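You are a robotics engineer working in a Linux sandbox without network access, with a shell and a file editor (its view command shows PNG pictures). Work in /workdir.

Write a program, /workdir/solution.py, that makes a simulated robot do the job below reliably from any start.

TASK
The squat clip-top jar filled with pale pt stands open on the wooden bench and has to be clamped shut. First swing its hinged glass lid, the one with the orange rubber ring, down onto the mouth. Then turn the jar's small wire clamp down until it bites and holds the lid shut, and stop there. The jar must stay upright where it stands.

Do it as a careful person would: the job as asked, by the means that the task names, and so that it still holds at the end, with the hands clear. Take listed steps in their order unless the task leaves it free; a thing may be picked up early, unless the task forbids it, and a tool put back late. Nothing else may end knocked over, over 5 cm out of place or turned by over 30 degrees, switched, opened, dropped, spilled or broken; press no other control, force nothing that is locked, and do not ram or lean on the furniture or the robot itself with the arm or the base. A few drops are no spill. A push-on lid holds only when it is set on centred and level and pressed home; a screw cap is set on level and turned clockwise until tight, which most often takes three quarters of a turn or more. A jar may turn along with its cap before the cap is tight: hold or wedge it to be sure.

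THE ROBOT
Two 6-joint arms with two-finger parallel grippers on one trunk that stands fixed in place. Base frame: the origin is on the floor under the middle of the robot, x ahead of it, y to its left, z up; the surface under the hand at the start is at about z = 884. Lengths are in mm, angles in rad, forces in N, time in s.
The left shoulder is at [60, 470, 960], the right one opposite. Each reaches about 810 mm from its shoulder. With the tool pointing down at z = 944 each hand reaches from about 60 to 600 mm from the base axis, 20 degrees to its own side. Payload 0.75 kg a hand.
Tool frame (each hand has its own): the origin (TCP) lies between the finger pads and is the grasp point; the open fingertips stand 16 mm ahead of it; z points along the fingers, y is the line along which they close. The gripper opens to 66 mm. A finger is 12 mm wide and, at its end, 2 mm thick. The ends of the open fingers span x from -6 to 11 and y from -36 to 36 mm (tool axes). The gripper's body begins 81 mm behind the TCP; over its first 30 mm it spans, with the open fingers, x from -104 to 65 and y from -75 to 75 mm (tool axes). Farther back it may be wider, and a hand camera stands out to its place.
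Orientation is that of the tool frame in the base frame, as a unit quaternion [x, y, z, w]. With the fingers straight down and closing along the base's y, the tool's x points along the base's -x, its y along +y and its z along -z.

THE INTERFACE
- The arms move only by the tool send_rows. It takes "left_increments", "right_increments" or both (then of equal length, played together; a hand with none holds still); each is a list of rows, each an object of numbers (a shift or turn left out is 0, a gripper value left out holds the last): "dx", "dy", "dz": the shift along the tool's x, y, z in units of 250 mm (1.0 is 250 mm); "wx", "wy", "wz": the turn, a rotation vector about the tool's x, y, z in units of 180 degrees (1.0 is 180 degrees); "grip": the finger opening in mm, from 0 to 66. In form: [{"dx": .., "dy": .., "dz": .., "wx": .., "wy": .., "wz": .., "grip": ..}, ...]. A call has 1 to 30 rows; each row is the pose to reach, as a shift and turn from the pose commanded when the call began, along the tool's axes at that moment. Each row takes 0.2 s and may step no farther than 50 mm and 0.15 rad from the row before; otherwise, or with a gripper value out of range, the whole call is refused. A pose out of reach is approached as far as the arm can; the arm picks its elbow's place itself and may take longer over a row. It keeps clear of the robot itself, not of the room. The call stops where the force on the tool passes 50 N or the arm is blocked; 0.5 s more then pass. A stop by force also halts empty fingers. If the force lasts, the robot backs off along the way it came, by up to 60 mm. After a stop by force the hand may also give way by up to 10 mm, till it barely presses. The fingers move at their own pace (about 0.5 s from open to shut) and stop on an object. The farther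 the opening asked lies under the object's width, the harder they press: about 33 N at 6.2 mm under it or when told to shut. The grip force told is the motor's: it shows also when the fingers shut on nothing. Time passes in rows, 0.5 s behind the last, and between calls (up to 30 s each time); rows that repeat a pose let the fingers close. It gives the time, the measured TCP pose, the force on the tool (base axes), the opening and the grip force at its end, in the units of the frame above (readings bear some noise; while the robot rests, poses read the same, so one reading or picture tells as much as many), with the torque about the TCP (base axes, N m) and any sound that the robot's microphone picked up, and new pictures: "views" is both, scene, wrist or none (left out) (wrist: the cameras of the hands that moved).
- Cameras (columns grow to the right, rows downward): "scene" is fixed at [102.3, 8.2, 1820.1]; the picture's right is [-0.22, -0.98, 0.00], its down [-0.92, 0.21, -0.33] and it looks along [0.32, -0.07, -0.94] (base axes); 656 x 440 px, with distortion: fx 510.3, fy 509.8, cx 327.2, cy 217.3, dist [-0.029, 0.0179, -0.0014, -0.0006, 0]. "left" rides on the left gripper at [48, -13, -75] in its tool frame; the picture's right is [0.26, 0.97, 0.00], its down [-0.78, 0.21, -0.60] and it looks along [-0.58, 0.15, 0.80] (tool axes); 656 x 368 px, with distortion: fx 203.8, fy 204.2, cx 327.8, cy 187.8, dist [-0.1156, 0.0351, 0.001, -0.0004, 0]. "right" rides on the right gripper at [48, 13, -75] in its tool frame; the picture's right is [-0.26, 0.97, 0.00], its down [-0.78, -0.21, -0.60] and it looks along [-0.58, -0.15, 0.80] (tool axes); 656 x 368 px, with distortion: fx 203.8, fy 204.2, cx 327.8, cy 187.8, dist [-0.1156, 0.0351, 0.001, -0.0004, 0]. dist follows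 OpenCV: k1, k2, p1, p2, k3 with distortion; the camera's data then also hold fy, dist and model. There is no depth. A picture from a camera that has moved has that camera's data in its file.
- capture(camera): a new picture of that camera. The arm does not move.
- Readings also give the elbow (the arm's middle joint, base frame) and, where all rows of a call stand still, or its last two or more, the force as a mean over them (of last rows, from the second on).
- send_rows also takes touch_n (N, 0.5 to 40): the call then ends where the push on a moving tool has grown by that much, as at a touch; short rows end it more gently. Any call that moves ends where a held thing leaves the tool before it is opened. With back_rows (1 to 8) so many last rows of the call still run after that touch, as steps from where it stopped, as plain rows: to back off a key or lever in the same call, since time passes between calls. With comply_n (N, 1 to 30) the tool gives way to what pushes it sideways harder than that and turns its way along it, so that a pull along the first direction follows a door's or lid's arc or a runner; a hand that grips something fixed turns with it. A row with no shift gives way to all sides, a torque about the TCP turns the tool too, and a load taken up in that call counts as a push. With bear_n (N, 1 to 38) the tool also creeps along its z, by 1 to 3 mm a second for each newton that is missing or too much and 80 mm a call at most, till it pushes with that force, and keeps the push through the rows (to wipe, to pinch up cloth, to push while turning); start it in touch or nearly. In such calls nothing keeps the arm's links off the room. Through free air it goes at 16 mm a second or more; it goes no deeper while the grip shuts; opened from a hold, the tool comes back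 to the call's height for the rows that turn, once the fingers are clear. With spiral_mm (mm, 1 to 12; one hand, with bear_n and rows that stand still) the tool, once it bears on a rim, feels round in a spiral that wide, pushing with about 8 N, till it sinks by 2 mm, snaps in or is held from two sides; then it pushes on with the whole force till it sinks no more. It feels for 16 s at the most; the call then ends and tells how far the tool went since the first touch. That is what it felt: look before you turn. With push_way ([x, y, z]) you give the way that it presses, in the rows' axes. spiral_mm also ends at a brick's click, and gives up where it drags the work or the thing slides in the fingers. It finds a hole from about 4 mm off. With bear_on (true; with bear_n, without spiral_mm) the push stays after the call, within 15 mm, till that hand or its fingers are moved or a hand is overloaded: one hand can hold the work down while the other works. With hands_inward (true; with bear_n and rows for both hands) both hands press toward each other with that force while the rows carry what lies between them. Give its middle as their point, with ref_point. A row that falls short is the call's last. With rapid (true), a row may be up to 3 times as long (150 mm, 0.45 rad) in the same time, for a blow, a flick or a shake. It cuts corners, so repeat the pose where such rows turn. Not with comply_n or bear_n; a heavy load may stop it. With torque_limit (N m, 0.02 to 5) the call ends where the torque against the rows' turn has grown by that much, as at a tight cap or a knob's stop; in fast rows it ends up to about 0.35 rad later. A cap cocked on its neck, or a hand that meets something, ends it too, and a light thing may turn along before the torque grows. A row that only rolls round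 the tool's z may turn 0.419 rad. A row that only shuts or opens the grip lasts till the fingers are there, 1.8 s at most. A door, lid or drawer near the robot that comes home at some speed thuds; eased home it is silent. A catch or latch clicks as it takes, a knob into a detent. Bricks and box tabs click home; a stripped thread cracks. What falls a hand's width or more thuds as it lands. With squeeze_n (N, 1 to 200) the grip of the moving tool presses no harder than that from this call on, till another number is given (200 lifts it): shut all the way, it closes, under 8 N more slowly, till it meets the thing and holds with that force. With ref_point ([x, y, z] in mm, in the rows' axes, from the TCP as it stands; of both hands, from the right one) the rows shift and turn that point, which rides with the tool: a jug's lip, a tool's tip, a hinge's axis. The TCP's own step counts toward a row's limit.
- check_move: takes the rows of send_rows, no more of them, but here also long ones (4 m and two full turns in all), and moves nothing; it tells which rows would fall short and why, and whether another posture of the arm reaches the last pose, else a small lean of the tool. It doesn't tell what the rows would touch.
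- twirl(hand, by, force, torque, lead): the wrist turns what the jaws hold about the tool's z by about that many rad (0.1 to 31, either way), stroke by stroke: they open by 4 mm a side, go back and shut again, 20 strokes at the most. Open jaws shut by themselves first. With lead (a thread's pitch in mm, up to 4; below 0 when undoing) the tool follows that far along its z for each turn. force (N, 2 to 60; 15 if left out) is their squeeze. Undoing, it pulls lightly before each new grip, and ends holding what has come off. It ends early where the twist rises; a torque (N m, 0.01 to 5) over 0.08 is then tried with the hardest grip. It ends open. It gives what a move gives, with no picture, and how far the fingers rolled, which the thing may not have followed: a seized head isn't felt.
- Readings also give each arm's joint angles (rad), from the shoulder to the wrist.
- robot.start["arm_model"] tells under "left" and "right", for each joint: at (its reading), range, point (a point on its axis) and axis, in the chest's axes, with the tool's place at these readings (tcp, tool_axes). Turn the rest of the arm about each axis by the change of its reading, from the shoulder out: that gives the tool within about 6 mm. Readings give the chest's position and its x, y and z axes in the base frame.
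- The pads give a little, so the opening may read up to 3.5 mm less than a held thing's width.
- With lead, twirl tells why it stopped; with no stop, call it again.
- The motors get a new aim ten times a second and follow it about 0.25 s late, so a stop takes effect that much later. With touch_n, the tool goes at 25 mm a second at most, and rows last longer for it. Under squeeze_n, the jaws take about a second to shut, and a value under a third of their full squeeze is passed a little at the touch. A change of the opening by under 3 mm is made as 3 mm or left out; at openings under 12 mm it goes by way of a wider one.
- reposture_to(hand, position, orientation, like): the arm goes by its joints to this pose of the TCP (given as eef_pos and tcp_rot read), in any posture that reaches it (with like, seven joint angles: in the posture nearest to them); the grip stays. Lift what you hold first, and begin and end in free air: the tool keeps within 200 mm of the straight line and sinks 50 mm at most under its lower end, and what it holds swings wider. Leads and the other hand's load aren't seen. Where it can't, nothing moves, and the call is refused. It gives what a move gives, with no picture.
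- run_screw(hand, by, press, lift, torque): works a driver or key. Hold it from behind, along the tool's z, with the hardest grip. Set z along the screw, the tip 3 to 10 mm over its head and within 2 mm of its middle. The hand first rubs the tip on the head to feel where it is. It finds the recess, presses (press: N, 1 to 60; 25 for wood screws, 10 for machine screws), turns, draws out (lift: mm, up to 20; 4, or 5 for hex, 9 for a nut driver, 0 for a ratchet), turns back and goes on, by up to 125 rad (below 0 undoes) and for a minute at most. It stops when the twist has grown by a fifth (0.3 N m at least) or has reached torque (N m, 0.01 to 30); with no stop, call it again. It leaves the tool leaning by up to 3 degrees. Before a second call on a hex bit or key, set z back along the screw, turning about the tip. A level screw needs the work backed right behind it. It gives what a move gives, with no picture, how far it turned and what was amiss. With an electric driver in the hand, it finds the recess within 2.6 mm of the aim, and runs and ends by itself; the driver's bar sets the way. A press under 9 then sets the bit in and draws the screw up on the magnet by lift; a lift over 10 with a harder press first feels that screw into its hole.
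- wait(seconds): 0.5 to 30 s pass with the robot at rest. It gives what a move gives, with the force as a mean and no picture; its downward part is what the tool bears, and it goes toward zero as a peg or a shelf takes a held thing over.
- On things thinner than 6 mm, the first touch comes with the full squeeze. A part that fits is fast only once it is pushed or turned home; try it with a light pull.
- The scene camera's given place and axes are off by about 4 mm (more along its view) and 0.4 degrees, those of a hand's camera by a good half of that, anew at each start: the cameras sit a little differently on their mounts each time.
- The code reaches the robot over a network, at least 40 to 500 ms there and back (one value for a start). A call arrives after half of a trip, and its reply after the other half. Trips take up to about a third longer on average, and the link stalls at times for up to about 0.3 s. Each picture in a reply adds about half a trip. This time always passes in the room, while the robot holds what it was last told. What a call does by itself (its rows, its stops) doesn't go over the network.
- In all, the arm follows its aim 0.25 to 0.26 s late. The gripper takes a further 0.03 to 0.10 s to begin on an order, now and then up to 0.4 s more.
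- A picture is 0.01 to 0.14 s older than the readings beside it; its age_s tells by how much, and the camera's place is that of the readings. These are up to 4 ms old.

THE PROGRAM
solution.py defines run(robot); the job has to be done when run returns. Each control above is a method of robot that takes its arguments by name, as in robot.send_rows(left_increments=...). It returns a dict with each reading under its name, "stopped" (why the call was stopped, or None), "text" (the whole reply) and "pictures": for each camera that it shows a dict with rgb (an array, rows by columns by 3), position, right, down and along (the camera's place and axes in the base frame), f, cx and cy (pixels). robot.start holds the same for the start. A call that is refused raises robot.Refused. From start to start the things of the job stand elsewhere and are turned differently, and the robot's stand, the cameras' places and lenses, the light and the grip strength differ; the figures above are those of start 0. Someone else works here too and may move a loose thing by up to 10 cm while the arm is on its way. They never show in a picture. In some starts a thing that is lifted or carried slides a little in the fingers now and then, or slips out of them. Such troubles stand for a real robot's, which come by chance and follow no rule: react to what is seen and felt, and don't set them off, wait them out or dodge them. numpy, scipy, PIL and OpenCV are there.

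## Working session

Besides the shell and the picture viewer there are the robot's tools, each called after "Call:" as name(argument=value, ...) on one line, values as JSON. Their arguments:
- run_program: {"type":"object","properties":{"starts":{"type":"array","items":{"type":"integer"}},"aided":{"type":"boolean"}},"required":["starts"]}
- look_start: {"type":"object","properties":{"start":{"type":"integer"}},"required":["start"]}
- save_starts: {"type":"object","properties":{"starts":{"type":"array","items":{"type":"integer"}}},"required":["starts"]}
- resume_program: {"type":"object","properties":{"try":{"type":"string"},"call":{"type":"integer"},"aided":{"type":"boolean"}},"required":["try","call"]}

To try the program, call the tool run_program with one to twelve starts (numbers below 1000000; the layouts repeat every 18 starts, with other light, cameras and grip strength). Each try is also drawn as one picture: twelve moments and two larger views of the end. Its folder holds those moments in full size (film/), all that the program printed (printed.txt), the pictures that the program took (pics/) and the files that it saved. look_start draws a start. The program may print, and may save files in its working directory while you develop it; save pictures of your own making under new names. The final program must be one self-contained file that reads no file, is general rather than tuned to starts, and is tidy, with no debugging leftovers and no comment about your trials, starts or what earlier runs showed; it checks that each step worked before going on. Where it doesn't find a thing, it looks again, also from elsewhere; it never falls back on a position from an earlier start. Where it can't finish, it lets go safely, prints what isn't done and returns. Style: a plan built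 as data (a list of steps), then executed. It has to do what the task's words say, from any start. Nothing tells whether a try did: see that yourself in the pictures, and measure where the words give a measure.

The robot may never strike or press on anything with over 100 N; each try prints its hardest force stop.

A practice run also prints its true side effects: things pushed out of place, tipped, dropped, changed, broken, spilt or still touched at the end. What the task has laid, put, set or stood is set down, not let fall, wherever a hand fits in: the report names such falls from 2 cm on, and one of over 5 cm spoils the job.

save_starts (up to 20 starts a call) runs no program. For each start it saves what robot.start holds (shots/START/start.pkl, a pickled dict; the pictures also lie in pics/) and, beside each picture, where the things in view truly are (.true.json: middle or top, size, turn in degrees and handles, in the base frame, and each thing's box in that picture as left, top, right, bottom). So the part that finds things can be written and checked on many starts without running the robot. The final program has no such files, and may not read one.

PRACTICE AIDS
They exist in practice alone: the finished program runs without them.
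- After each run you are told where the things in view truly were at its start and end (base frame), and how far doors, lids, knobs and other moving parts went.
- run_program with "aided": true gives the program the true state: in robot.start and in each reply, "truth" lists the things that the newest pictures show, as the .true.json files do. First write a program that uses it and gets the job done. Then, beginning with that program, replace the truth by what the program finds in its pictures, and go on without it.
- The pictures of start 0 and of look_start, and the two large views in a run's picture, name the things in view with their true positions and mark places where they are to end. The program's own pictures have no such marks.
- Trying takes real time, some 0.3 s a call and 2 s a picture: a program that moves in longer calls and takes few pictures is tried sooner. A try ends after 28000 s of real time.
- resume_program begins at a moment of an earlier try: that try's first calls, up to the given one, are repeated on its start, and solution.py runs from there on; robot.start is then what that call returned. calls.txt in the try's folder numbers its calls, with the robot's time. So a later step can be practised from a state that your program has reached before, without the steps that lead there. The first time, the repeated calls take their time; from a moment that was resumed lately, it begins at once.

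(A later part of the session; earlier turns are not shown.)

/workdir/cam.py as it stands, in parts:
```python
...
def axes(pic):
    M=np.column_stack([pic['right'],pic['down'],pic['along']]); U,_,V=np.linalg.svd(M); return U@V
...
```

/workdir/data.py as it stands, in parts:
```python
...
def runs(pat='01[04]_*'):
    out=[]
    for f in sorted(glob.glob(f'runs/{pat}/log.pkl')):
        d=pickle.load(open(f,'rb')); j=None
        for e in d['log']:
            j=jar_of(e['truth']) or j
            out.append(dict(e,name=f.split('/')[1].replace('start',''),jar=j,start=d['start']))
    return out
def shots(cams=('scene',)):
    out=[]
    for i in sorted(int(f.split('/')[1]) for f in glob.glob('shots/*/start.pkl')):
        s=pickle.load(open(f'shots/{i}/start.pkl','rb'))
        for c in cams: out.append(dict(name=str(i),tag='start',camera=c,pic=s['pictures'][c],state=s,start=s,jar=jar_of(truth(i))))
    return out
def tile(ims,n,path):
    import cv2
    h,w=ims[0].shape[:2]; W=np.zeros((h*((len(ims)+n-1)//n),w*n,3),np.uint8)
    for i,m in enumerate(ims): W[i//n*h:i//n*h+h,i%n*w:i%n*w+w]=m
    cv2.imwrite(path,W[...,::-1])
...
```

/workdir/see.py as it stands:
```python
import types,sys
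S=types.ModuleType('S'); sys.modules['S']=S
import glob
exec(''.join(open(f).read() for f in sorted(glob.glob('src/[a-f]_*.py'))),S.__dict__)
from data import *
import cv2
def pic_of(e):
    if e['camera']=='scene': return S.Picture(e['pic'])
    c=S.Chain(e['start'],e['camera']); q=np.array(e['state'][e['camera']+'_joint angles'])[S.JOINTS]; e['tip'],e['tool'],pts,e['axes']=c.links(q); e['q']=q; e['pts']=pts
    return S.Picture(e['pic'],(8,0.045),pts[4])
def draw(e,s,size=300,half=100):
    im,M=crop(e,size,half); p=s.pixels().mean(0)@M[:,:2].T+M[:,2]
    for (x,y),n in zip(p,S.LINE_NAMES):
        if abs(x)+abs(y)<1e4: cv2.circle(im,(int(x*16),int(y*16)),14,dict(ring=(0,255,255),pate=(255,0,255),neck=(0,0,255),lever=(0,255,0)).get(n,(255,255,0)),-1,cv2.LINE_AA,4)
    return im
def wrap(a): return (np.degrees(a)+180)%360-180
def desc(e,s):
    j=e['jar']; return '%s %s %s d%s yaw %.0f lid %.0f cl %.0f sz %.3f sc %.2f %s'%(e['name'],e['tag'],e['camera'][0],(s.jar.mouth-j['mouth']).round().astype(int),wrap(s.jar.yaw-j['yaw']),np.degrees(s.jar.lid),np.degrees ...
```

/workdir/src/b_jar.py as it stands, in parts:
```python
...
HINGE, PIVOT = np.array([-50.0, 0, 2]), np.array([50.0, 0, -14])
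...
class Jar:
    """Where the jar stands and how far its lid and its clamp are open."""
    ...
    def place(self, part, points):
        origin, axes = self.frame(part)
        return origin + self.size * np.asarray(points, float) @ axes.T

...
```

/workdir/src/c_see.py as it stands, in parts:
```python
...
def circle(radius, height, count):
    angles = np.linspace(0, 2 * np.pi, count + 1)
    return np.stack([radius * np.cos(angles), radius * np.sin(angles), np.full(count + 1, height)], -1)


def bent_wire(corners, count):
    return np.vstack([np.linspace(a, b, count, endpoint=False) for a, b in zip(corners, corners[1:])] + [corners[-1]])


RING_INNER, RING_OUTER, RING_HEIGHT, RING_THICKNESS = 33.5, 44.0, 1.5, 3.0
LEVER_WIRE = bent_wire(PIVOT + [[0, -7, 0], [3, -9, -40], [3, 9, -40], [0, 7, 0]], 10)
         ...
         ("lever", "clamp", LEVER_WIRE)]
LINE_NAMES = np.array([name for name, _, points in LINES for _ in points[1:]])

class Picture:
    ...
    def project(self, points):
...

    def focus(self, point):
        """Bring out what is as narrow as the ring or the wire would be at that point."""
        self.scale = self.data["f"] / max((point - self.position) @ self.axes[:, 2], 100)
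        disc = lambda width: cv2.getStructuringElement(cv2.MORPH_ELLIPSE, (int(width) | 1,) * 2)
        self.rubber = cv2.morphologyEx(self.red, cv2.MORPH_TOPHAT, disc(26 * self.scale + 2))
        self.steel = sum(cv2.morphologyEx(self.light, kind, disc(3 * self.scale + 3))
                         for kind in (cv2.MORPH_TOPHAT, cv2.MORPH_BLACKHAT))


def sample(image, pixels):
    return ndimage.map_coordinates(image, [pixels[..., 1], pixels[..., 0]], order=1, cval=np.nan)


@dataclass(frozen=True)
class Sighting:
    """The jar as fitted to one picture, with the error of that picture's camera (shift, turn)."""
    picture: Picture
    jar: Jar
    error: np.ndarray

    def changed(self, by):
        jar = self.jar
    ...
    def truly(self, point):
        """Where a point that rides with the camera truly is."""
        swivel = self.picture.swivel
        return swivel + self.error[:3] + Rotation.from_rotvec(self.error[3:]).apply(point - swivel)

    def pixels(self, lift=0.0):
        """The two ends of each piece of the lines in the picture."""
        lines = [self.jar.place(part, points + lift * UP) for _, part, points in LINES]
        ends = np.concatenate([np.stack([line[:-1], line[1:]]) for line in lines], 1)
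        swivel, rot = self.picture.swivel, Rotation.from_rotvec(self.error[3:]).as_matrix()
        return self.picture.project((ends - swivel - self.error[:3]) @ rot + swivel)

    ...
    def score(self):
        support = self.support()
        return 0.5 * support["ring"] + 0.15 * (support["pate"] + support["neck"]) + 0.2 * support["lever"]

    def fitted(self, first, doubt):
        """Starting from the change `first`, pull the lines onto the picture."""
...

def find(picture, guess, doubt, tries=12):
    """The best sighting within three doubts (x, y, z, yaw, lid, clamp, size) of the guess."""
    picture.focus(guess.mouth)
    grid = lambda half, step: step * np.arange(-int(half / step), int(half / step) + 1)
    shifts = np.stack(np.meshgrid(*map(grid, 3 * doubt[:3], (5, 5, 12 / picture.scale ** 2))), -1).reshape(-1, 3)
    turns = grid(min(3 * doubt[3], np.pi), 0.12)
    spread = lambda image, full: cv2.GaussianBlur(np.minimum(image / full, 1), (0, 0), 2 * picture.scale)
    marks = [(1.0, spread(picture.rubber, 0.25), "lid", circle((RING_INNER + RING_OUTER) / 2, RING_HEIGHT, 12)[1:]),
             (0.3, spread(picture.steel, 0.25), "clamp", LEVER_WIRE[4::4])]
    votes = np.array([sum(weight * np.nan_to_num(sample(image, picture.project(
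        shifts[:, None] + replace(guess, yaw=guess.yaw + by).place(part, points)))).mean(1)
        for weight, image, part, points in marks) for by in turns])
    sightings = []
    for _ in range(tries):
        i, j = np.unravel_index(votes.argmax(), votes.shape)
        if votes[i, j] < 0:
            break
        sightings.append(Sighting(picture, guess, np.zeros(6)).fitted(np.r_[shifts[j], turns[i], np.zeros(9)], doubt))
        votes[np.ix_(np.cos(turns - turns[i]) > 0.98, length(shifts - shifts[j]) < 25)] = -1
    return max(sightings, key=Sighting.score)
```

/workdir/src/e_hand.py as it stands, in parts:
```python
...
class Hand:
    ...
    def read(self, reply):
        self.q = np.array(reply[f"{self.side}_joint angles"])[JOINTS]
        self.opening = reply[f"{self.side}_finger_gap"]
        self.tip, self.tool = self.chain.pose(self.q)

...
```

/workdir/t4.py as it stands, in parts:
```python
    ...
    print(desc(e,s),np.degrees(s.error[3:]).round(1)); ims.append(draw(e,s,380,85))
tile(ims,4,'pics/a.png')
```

```bash
cd /workdir && python3 - <<'EOF'
s=open('src/c_see.py').read()
a=s.index('RING_INNER, RING_OUTER');b=s.index('LINE_NAMES =')
s=s[:a]+'''RING_INNER, RING_OUTER, RING_HEIGHT, RING_THICKNESS = 33.0, 44.0, 1.0, 3.0
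LEVER_WIRE = bent_wire(PIVOT + [[0.5, -10.3, 0], [2.3, -8.2, -38.2], [2.3, 8.2, -38.2], [0.5, 10.3, 0]], 10)
# Lines that show in pictures: name, the part that carries the line, and its points.
LINES = [("ring", "lid", circle(RING_OUTER, RING_HEIGHT, 48)),
         ("ring", "lid", circle(RING_INNER, RING_HEIGHT, 36)[::-1]),
         ("pate", "body", circle(41, -24, 36)),
         ("neck", "body", circle(41.8, -13.5, 40)),
         ("neck", "lid", circle(40, 9.8, 24)),
         ("lever", "clamp", LEVER_WIRE)]
'''+s[b:]
open('src/c_see.py','w').write(s)
EOF
cat > t5.py <<'EOF'
from see import *
E=[e for e in runs(sys.argv[1]) if e['camera']!='scene']
E.sort(key=lambda e:(e['name'],e['camera']))
ims=[];out=[]
for e in E:
    j=S.Jar(**e['jar']); p=pic_of(e)
    s=S.find(p,j,np.array([8,8,5,.01,.01,.01,.001]),4)
    err=s.error.copy(); err[:3]-=s.jar.mouth-j.mouth
    s=S.Sighting(p,j,np.zeros(6)).fitted(np.r_[np.zeros(7),err],np.array([.01,.01,.01,.001,.001,.001,.0001]))
    out.append(dict({k:e[k] for k in('name','camera','tag','q','tip','tool','pts','axes')},err=s.error,off=s.truly(e['tip'])-e['tip'],score=s.score()))
    print(e['name'],e['camera'][0],e['tag'],'%.2f'%s.score(),'tip',(s.truly(e['tip'])-e['tip']).round().astype(int),'wrist',s.error[:3].round().astype(int),np.degrees(s.error[3:]).round(1))
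    if e['tag'] in('near','bite','done'): ims.append(draw(e,s,250,85))
tile(ims,6,'pics/a.png'); pickle.dump(out,open('off.pkl','wb'))
EOF
OMP_NUM_THREADS=1 python3 t5.py '014*'
```

```text
014_2 l shut 0.68 tip [2 4 7] wrist [ 3 11  0] [-2.4  0.5  0.1]
014_2 l held 0.67 tip [1 5 6] wrist [ 2 11 -1] [-2.6  0.3  0. ]
014_2 l near 0.37 tip [0 4 5] wrist [4 9 0] [-2.1  0.5 -0.8]
014_2 l bite 0.18 tip [-16   2 -13] wrist [ -7   4 -14] [-0.5 -1.2 -4.7]
014_2 l done 0.62 tip [1 4 5] wrist [ 0 11 -2] [-2.7  0.3  0.4]
014_2 r open 0.46 tip [ 1  0 -2] wrist [ 4 -1 -4] [0.5 0.8 0.5]
014_2 r shut 0.69 tip [-1 -2  2] wrist [ 0 -4  1] [ 0.7  0.4 -0. ]
014_3 l shut 0.66 tip [ 1  0 -4] wrist [ 0 -4 -1] [ 1.7 -1.1 -1.5]
014_3 l held 0.69 tip [ 0  0 -3] wrist [-1 -4 -1] [ 1.7 -1.2 -1.2]
014_3 l near 0.47 tip [ 1 -1 -5] wrist [-2 -3 -5] [ 1.2 -1.9 -1.4]
014_3 l bite 0.27 tip [-9 24 11] wrist [-11  28   8] [-1.2 -0.8 -0.4]
014_3 l done 0.64 tip [ 2  0 -4] wrist [ 1 -3 -2] [ 1.6 -1.2 -1.5]
014_3 r open 0.57 tip [ 17 -19  -9] wrist [14 -2 -2] [-3.2  0.9 -3.9]
014_3 r shut 0.62 tip [-2 -6  3] wrist [ 6 -6  5] [-0.1  1.9  1.1]
014_4 l open 0.74 tip [ 6 -3  0] wrist [ 6 -3 -1] [ 2.4 -2.3 -0.5]
014_4 l shut 0.66 tip [ 1  2 -1] wrist [1 1 0] [ 0.2 -1.5 -2.2]
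014_4 l held 0.65 tip [ 1  3 -1] wrist [1 1 0] [ 0.3 -1.5 -2. ]
014_4 l near 0.15 tip [ 5 10  6] wrist [ 1 13  4] [-0.8  1.6  3.7]
014_4 l bite 0.21 tip [ -8 -18  -1] wrist [ -8 -13  -5] [-1.6 -0.6 -0.9]
014_4 l done 0.59 tip [2 4 1] wrist [2 1 3] [ 0.8 -1.6 -2.4]
014_4 r shut 0.66 tip [ 3 -2 -6] wrist [ 8  2 -1] [-1.1  2.3 -0.8]
014_5 l shut 0.71 tip [-3 -6  0] wrist [-8 -5 -2] [ 0.9 -3.7 -2.4]
014_5 l held 0.67 tip [-4 -5  0] wrist [-10  -5  -2] [ 1.1 -4.  -2.3]
014_5 l near 0.43 tip [-10   3   7] wrist [-9  5  5] [ 1.3 -3.7 -4.7]
014_5 l bite 0.47 tip [-7 -5 -1] wrist [-12  -3  -6] [ 0.4 -4.4 -2.8]
014_5 l done 0.66 tip [-3 -5 -1] wrist [-8 -4 -5] [ 0.8 -4.2 -2.8]
014_5 r open 0.56 tip [ 5 -9  2] wrist [-4 -6  0] [ 1.   0.5 -2.9]
014_5 r shut 0.65 tip [2 2 9] wrist [-4 -1  5] [ 1.9 -0.  -3.4]
014_6 l shut 0.59 tip [-5  1  8] wrist [-6  4  7] [-2.2  1.5  2.7]
014_6 l held 0.59 tip [-7  1  7] wrist [-9  5  4] [-2.6  1.   2.9]
014_6 l near 0.43 tip [-8  2  7] wrist [-14   4   3] [-2.6  0.   3.7]
014_6 l bite 0.22 tip [ 3  1 14] wrist [-4  1 11] [-1.5 -0.6  2.8]
014_6 l done 0.50 tip [-5  2  6] wrist [-5  7  3] [-3.3  1.7  2.8]
014_6 r open 0.59 tip [-5 14  1] wrist [ 5  8 -3] [ 0.2 -2.   3.4]
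014_6 r shut 0.69 tip [-2  2 -9] wrist [ 5  7 -2] [-2.5  0.1  2.7]
014_7 l shut 0.72 tip [-2  9  1] wrist [7 2 6] [ 2.2  2.4 -0.2]
014_7 r open 0.57 tip [ 9 -1 -1] wrist [ 9 -2 -2] [-0.9 -1.1  0.3]
014_7 r shut 0.71 tip [ 1 -3 -2] wrist [ 3 -3 -2] [ 0.2 -0.5  1.2]
014_7 r held 0.71 tip [ 2 -2 -1] wrist [ 4 -2 -2] [ 0.2 -0.5  1.4]
014_7 r near 0.21 tip [ 2 -2 -1] wrist [2 1 2] [-0.8 -0.7  0.9]
014_7 r bite 0.11 tip [-12  -5  -4] wrist [-7  1  1] [-1.9  0.6  1.6]
014_7 r done 0.59 tip [ 1 -1 -3] wrist [ 4 -2 -5] [ 0.6 -0.2  1.2]
```

View /workdir/pics/a.png

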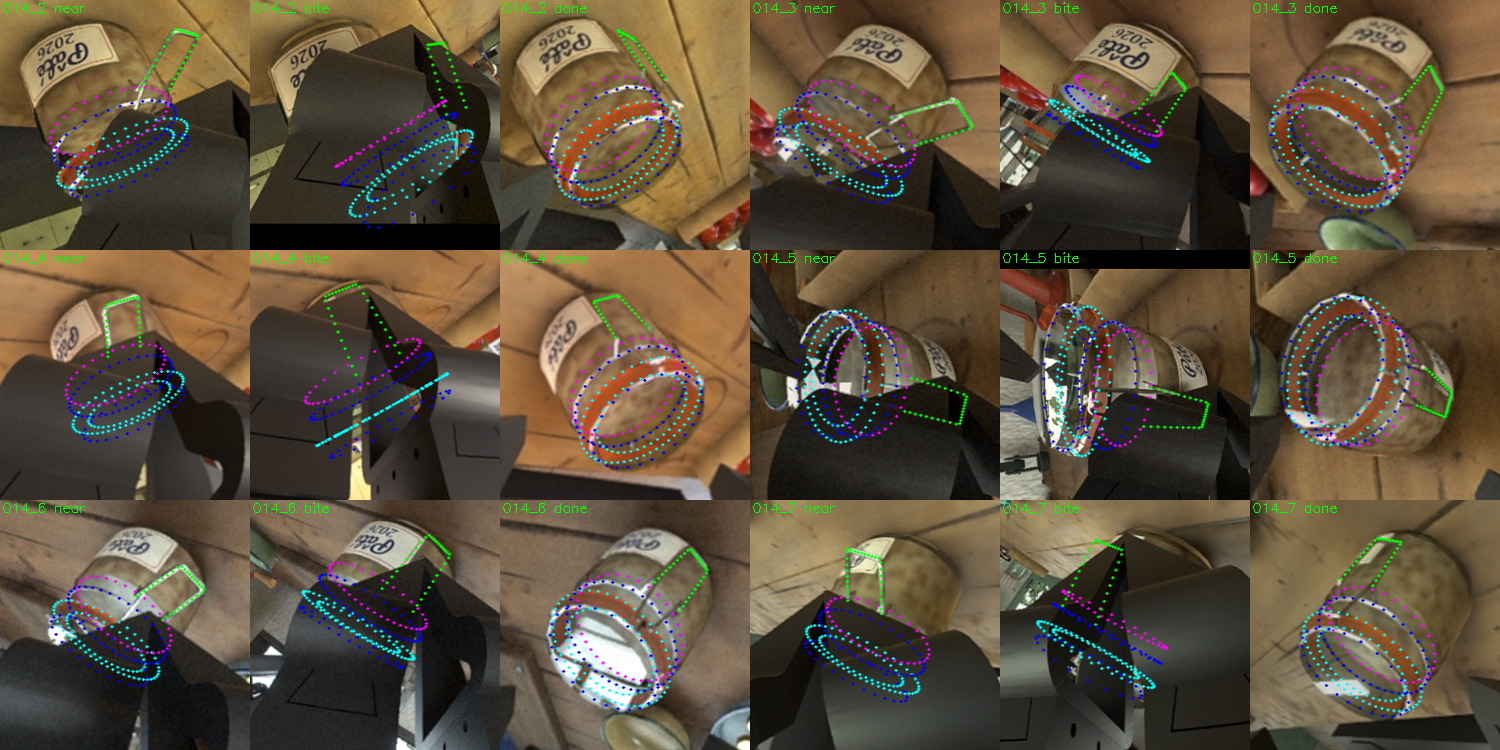

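```bash
cd /workdir && cat > t6.py <<'EOF'
from see import *
E=[e for e in shots() if e['name'] in ('1','9','20')]
ims=[]
for e in E:
    p=pic_of(e); j=S.Jar(**e['jar']); p.focus(j.mouth); g=lambda a,k:np.repeat(np.clip(a*k*255,0,255).astype(np.uint8)[...,None],3,2)
    ims+=[cv2.resize(x,None,fx=.7,fy=.7,interpolation=cv2.INTER_AREA) for x in (e['pic']['rgb'],g(p.red,.7),g(p.rubber,2.5))]
tile(ims,3,'pics/a.png')
EOF
python3 t6.py
```

```text
(no output)
```

View /workdir/pics/a.png

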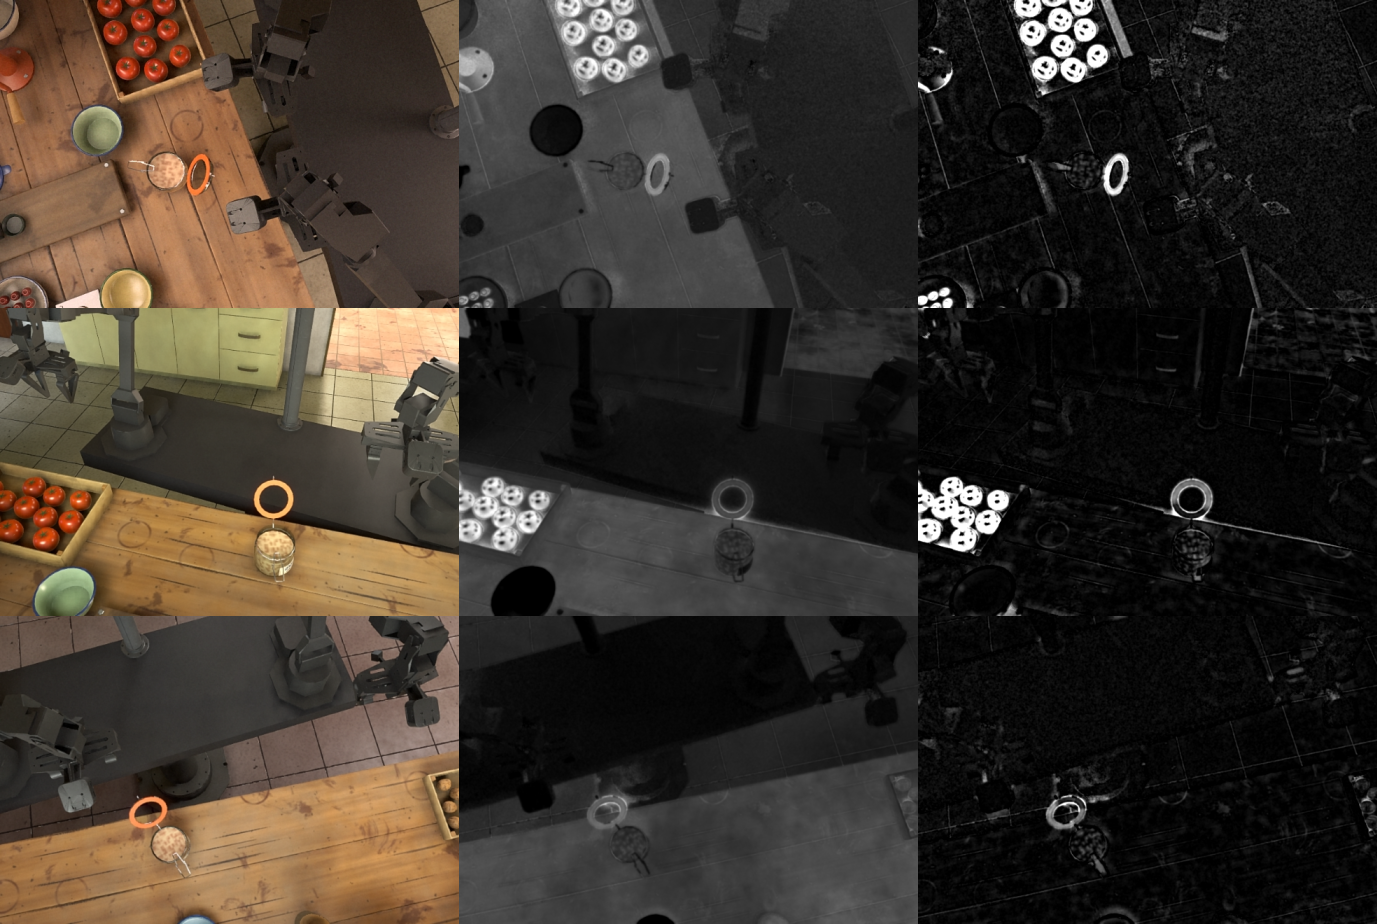

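```bash
cd /workdir && python3 - <<'EOF'
s=open('src/c_see.py').read()
a=s.index('    def focus(');b=s.index('@dataclass(frozen=True)\nclass Sighting')
s=s[:a]+'''    def focus(self, point):
        """Bring out what is as narrow as the ring or the wire would be at that point."""
        self.scale = self.data["f"] / max((point - self.position) @ self.axes[:, 2], 100)
        speck, patch = disc(5 * self.scale + 3), disc(26 * self.scale + 2)
        ground = cv2.morphologyEx(cv2.morphologyEx(self.red, cv2.MORPH_CLOSE, speck), cv2.MORPH_OPEN, patch)
        self.rubber = np.maximum(self.red - ground, 0)
        self.steel = sum(cv2.morphologyEx(self.light, kind, disc(3 * self.scale + 3))
                         for kind in (cv2.MORPH_TOPHAT, cv2.MORPH_BLACKHAT))

    def votes(self, jars, shifts):
        """A rough match of the ring and the lever with the picture, for each jar and each shift of it."""
        total = 0
        for weight, image, part, points in ((1.0, self.rubber, "lid", RING_MARKS),
                                            (0.4, self.steel, "clamp", LEVER_WIRE[4::4])):
            near, wide = (cv2.GaussianBlur(np.minimum(4 * image, 1), (0, 0), mm * self.scale) for mm in (2, 10))
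            seen = [sample(near - wide, self.project(shifts[:, None] + jar.place(part, points))) for jar in jars]
            total = total + weight * np.nan_to_num(seen).mean(-1)
        return total


'''+s[b:]
s=s.replace('''def bent_wire(''','''def disc(width):
    return cv2.getStructuringElement(cv2.MORPH_ELLIPSE, (int(width) | 1,) * 2)


def sample(image, pixels):
    return ndimage.map_coordinates(image, [pixels[..., 1], pixels[..., 0]], order=1, cval=np.nan)


def bent_wire(''')
s=s.replace('LEVER_WIRE = ','RING_MARKS = circle((RING_INNER + RING_OUTER) / 2, RING_HEIGHT, 12)[1:]\nLEVER_WIRE = ')
a=s.index('def find(');b=s.index('    sightings = []')
s=s[:a]+'''def find(picture, guess, doubt, tries=12):
    """The best sighting within three doubts (x, y, z, yaw, lid, clamp, size) of the guess."""
    picture.focus(guess.mouth)
    xs, ys = (np.arange(-half, half, 5) for half in 3 * np.hypot(doubt[:2], 10))
    shifts = np.stack(np.meshgrid(xs, ys, 0), -1).reshape(-1, 3)
    half = min(3 * doubt[3] + 0.1, np.pi)
    turns = np.arange(-half, half, 0.12)
    votes = picture.votes([replace(guess, yaw=guess.yaw + by) for by in turns], shifts)
'''+s[b:]
s=s.replace('if votes[i, j] < 0:','if votes[i, j] == -np.inf:').replace('< 25)] = -1','< 25)] = -np.inf')
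open('src/c_see.py','w').write(s)
EOF
sed -i 's/return S.Picture(e\[.pic.\],(8,0.045),pts\[4\])/return S.Picture(e["pic"],(5,0.04),e["tip"]-80*e["tool"][:,2])/' see.py
cat > t3.py <<'EOF'
from see import *
import time
from multiprocessing import Pool
cv2.setNumThreads(0)
E=shots(sys.argv[1].split(','))
def f(i):
    e=E[i];t=time.time();D=np.array([80,120,10,9,.1,.15,.015])
    s=S.find(pic_of(e),S.Jar(np.array([470,-30,969.]),0),D)
    n=S.find(pic_of(e),S.Jar(np.array([470,-30,969.]),0,0),D)
    px=S.Sighting(s.picture,S.Jar(**e['jar']),np.zeros(6)).pixels()[0]; inside=np.mean((px>0).all(1)&(px<e['pic']['rgb'].shape[1::-1]).all(1))
    ok=np.linalg.norm(s.jar.mouth-e['jar']['mouth'])<45 and abs(wrap(s.jar.yaw-e['jar']['yaw']))<10
    return ok,'%s%s:%.2f/%.2f/%d/%d'%(e['name'],e['camera'][0],s.score(),n.score(),np.linalg.norm(s.jar.mouth-e['jar']['mouth']),100*inside),draw(e,s,220,125)
with Pool(2) as p: R=p.map(f,range(len(E)))
print('OK',' '.join(r[1] for r in R if r[0]));print('BAD',' '.join(r[1] for r in R if not r[0])); tile([r[2] for r in R],7,'pics/a.png')
EOF
OMP_NUM_THREADS=1 python3 t3.py scene;OMP_NUM_THREADS=1 python3 t3.py left,right
```

```text
OK 0s:0.76/0.50/5/100 1s:0.69/0.35/12/100 2s:0.80/0.27/5/100 3s:0.82/0.32/9/100 4s:0.80/0.30/10/100 5s:0.76/0.29/9/100 6s:0.79/0.54/4/100 7s:0.76/0.34/4/100 8s:0.77/0.34/10/100 9s:0.49/0.34/9/100 10s:0.76/0.52/6/100 11s:0.85/0.57/4/100 12s:0.66/0.26/10/100 13s:0.81/0.48/6/100 14s:0.81/0.56/5/100 15s:0.83/0.62/8/100 16s:0.77/0.34/12/100 17s:0.74/0.49/8/100 18s:0.69/0.48/10/100 19s:0.73/0.60/12/100 20s:0.52/0.34/5/100 21s:0.73/0.37/6/100 22s:0.76/0.54/8/100 23s:0.51/0.30/16/100 24s:0.75/0.38/13/100 25s:0.80/0.55/6/100 26s:0.73/0.40/6/100 27s:0.71/0.35/7/100 28s:0.80/0.36/8/100 29s:0.78/0.28/7/100 30s:0.55/0.38/8/100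 31s:0.79/0.28/7/100 32s:0.80/0.35/8/100 33s:0.83/0.60/8/100 34s:0.79/0.31/10/100 35s:0.87/0.40/11/100 50001s:0.81/0.33/8/100 777777s:0.77/0.54/5/100
BAD 
OK 0r:0.78/0.37/1/100 1l:0.38/0.32/37/100 2r:0.34/0.33/4/100 5r:0.66/0.41/6/100 6r:0.37/0.40/10/100 10l:0.56/0.41/5/100 10r:0.62/0.31/14/100 11r:0.62/0.42/9/100 12r:0.53/0.30/10/100 13l:0.62/0.33/10/100 13r:0.31/0.27/38/100 14l:0.55/0.39/12/100 15l:0.48/0.35/10/100 16l:0.40/0.37/15/100 16r:0.55/0.38/10/100 20r:0.51/0.37/17/100 26l:0.45/0.32/11/100 27l:0.68/0.34/10/100 28l:0.32/0.35/10/100 28r:0.54/0.35/17/100 29r:0.54/0.39/10/100 30r:0.52/0.32/13/100 32l:0.51/0.32/13/100 33l:0.33/0.36/8/100 33r:0.56/0.47/17/100 34r:0.47/0.39/6/100 50001r:0.63/0.52/21/100 777777r:0.58/0.49/26/100
BAD 0l:0.24/0.28/164/100 1r:0.41/0.31/237/100 2l:0.29/0.29/303/100 3l:0.29/0.32/82/100 3r:0.42/0.31/387/23 4l:0.26/0.33/283/100 4r:0.31/0.31/327/100 5l:0.30/0.30/543/0 6l:0.30/0.33/102/100 7l:0.28/0.31/162/100 7r:0.32/0.22/378/100 8l:0.52/0.33/46/100 8r:0.36/0.32/362/100 9l:0.29/0.38/407/85 9r:0.32/0.35/461/0 11l:0.35/0.39/328/100 12l:0.29/0.36/356/0 14r:0.39/0.37/455/0 15r:0.45/0.46/281/100 17l:0.33/0.34/296/100 17r:0.23/0.25/319/0 18l:0.29/0.25/415/0 18r:0.27/0.25/277/0 19l:0.27/0.36/390/11 19r:0.34/0.35/267/100 20l:0.22/0.20/343/0 21l:0.32/0.29/302/100 21r:0.32/0.34/391/0 22l:0.28/0.30/384/100 22r:0.34/0.26/300/100 23l:0.28/0.31/486/0 23r:0.36/0.27/187/100 24l:0.28/0.30/264/100 24r:0.16/0.16/346/0 25l:0.34/0.35/178/100 25r:0.36/0.27/255/100 26r:0.41/0.38/467/6 27r:0.32/0.33/487/0 29l:0.33/0.34/320/100 30l:0.29/0.26/525/0 31l:0.30/0.31/213/15 31r:0.29/0.32/220/100 32r:0.33/0.25/452/0 34l:0.27/0.20/376/0 35l:0.37/0.34/18/100 35r:0.32/0.30/414/34 50001l:0.30/0.31/74/100 777777l:0.28/0.33/84/100
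```

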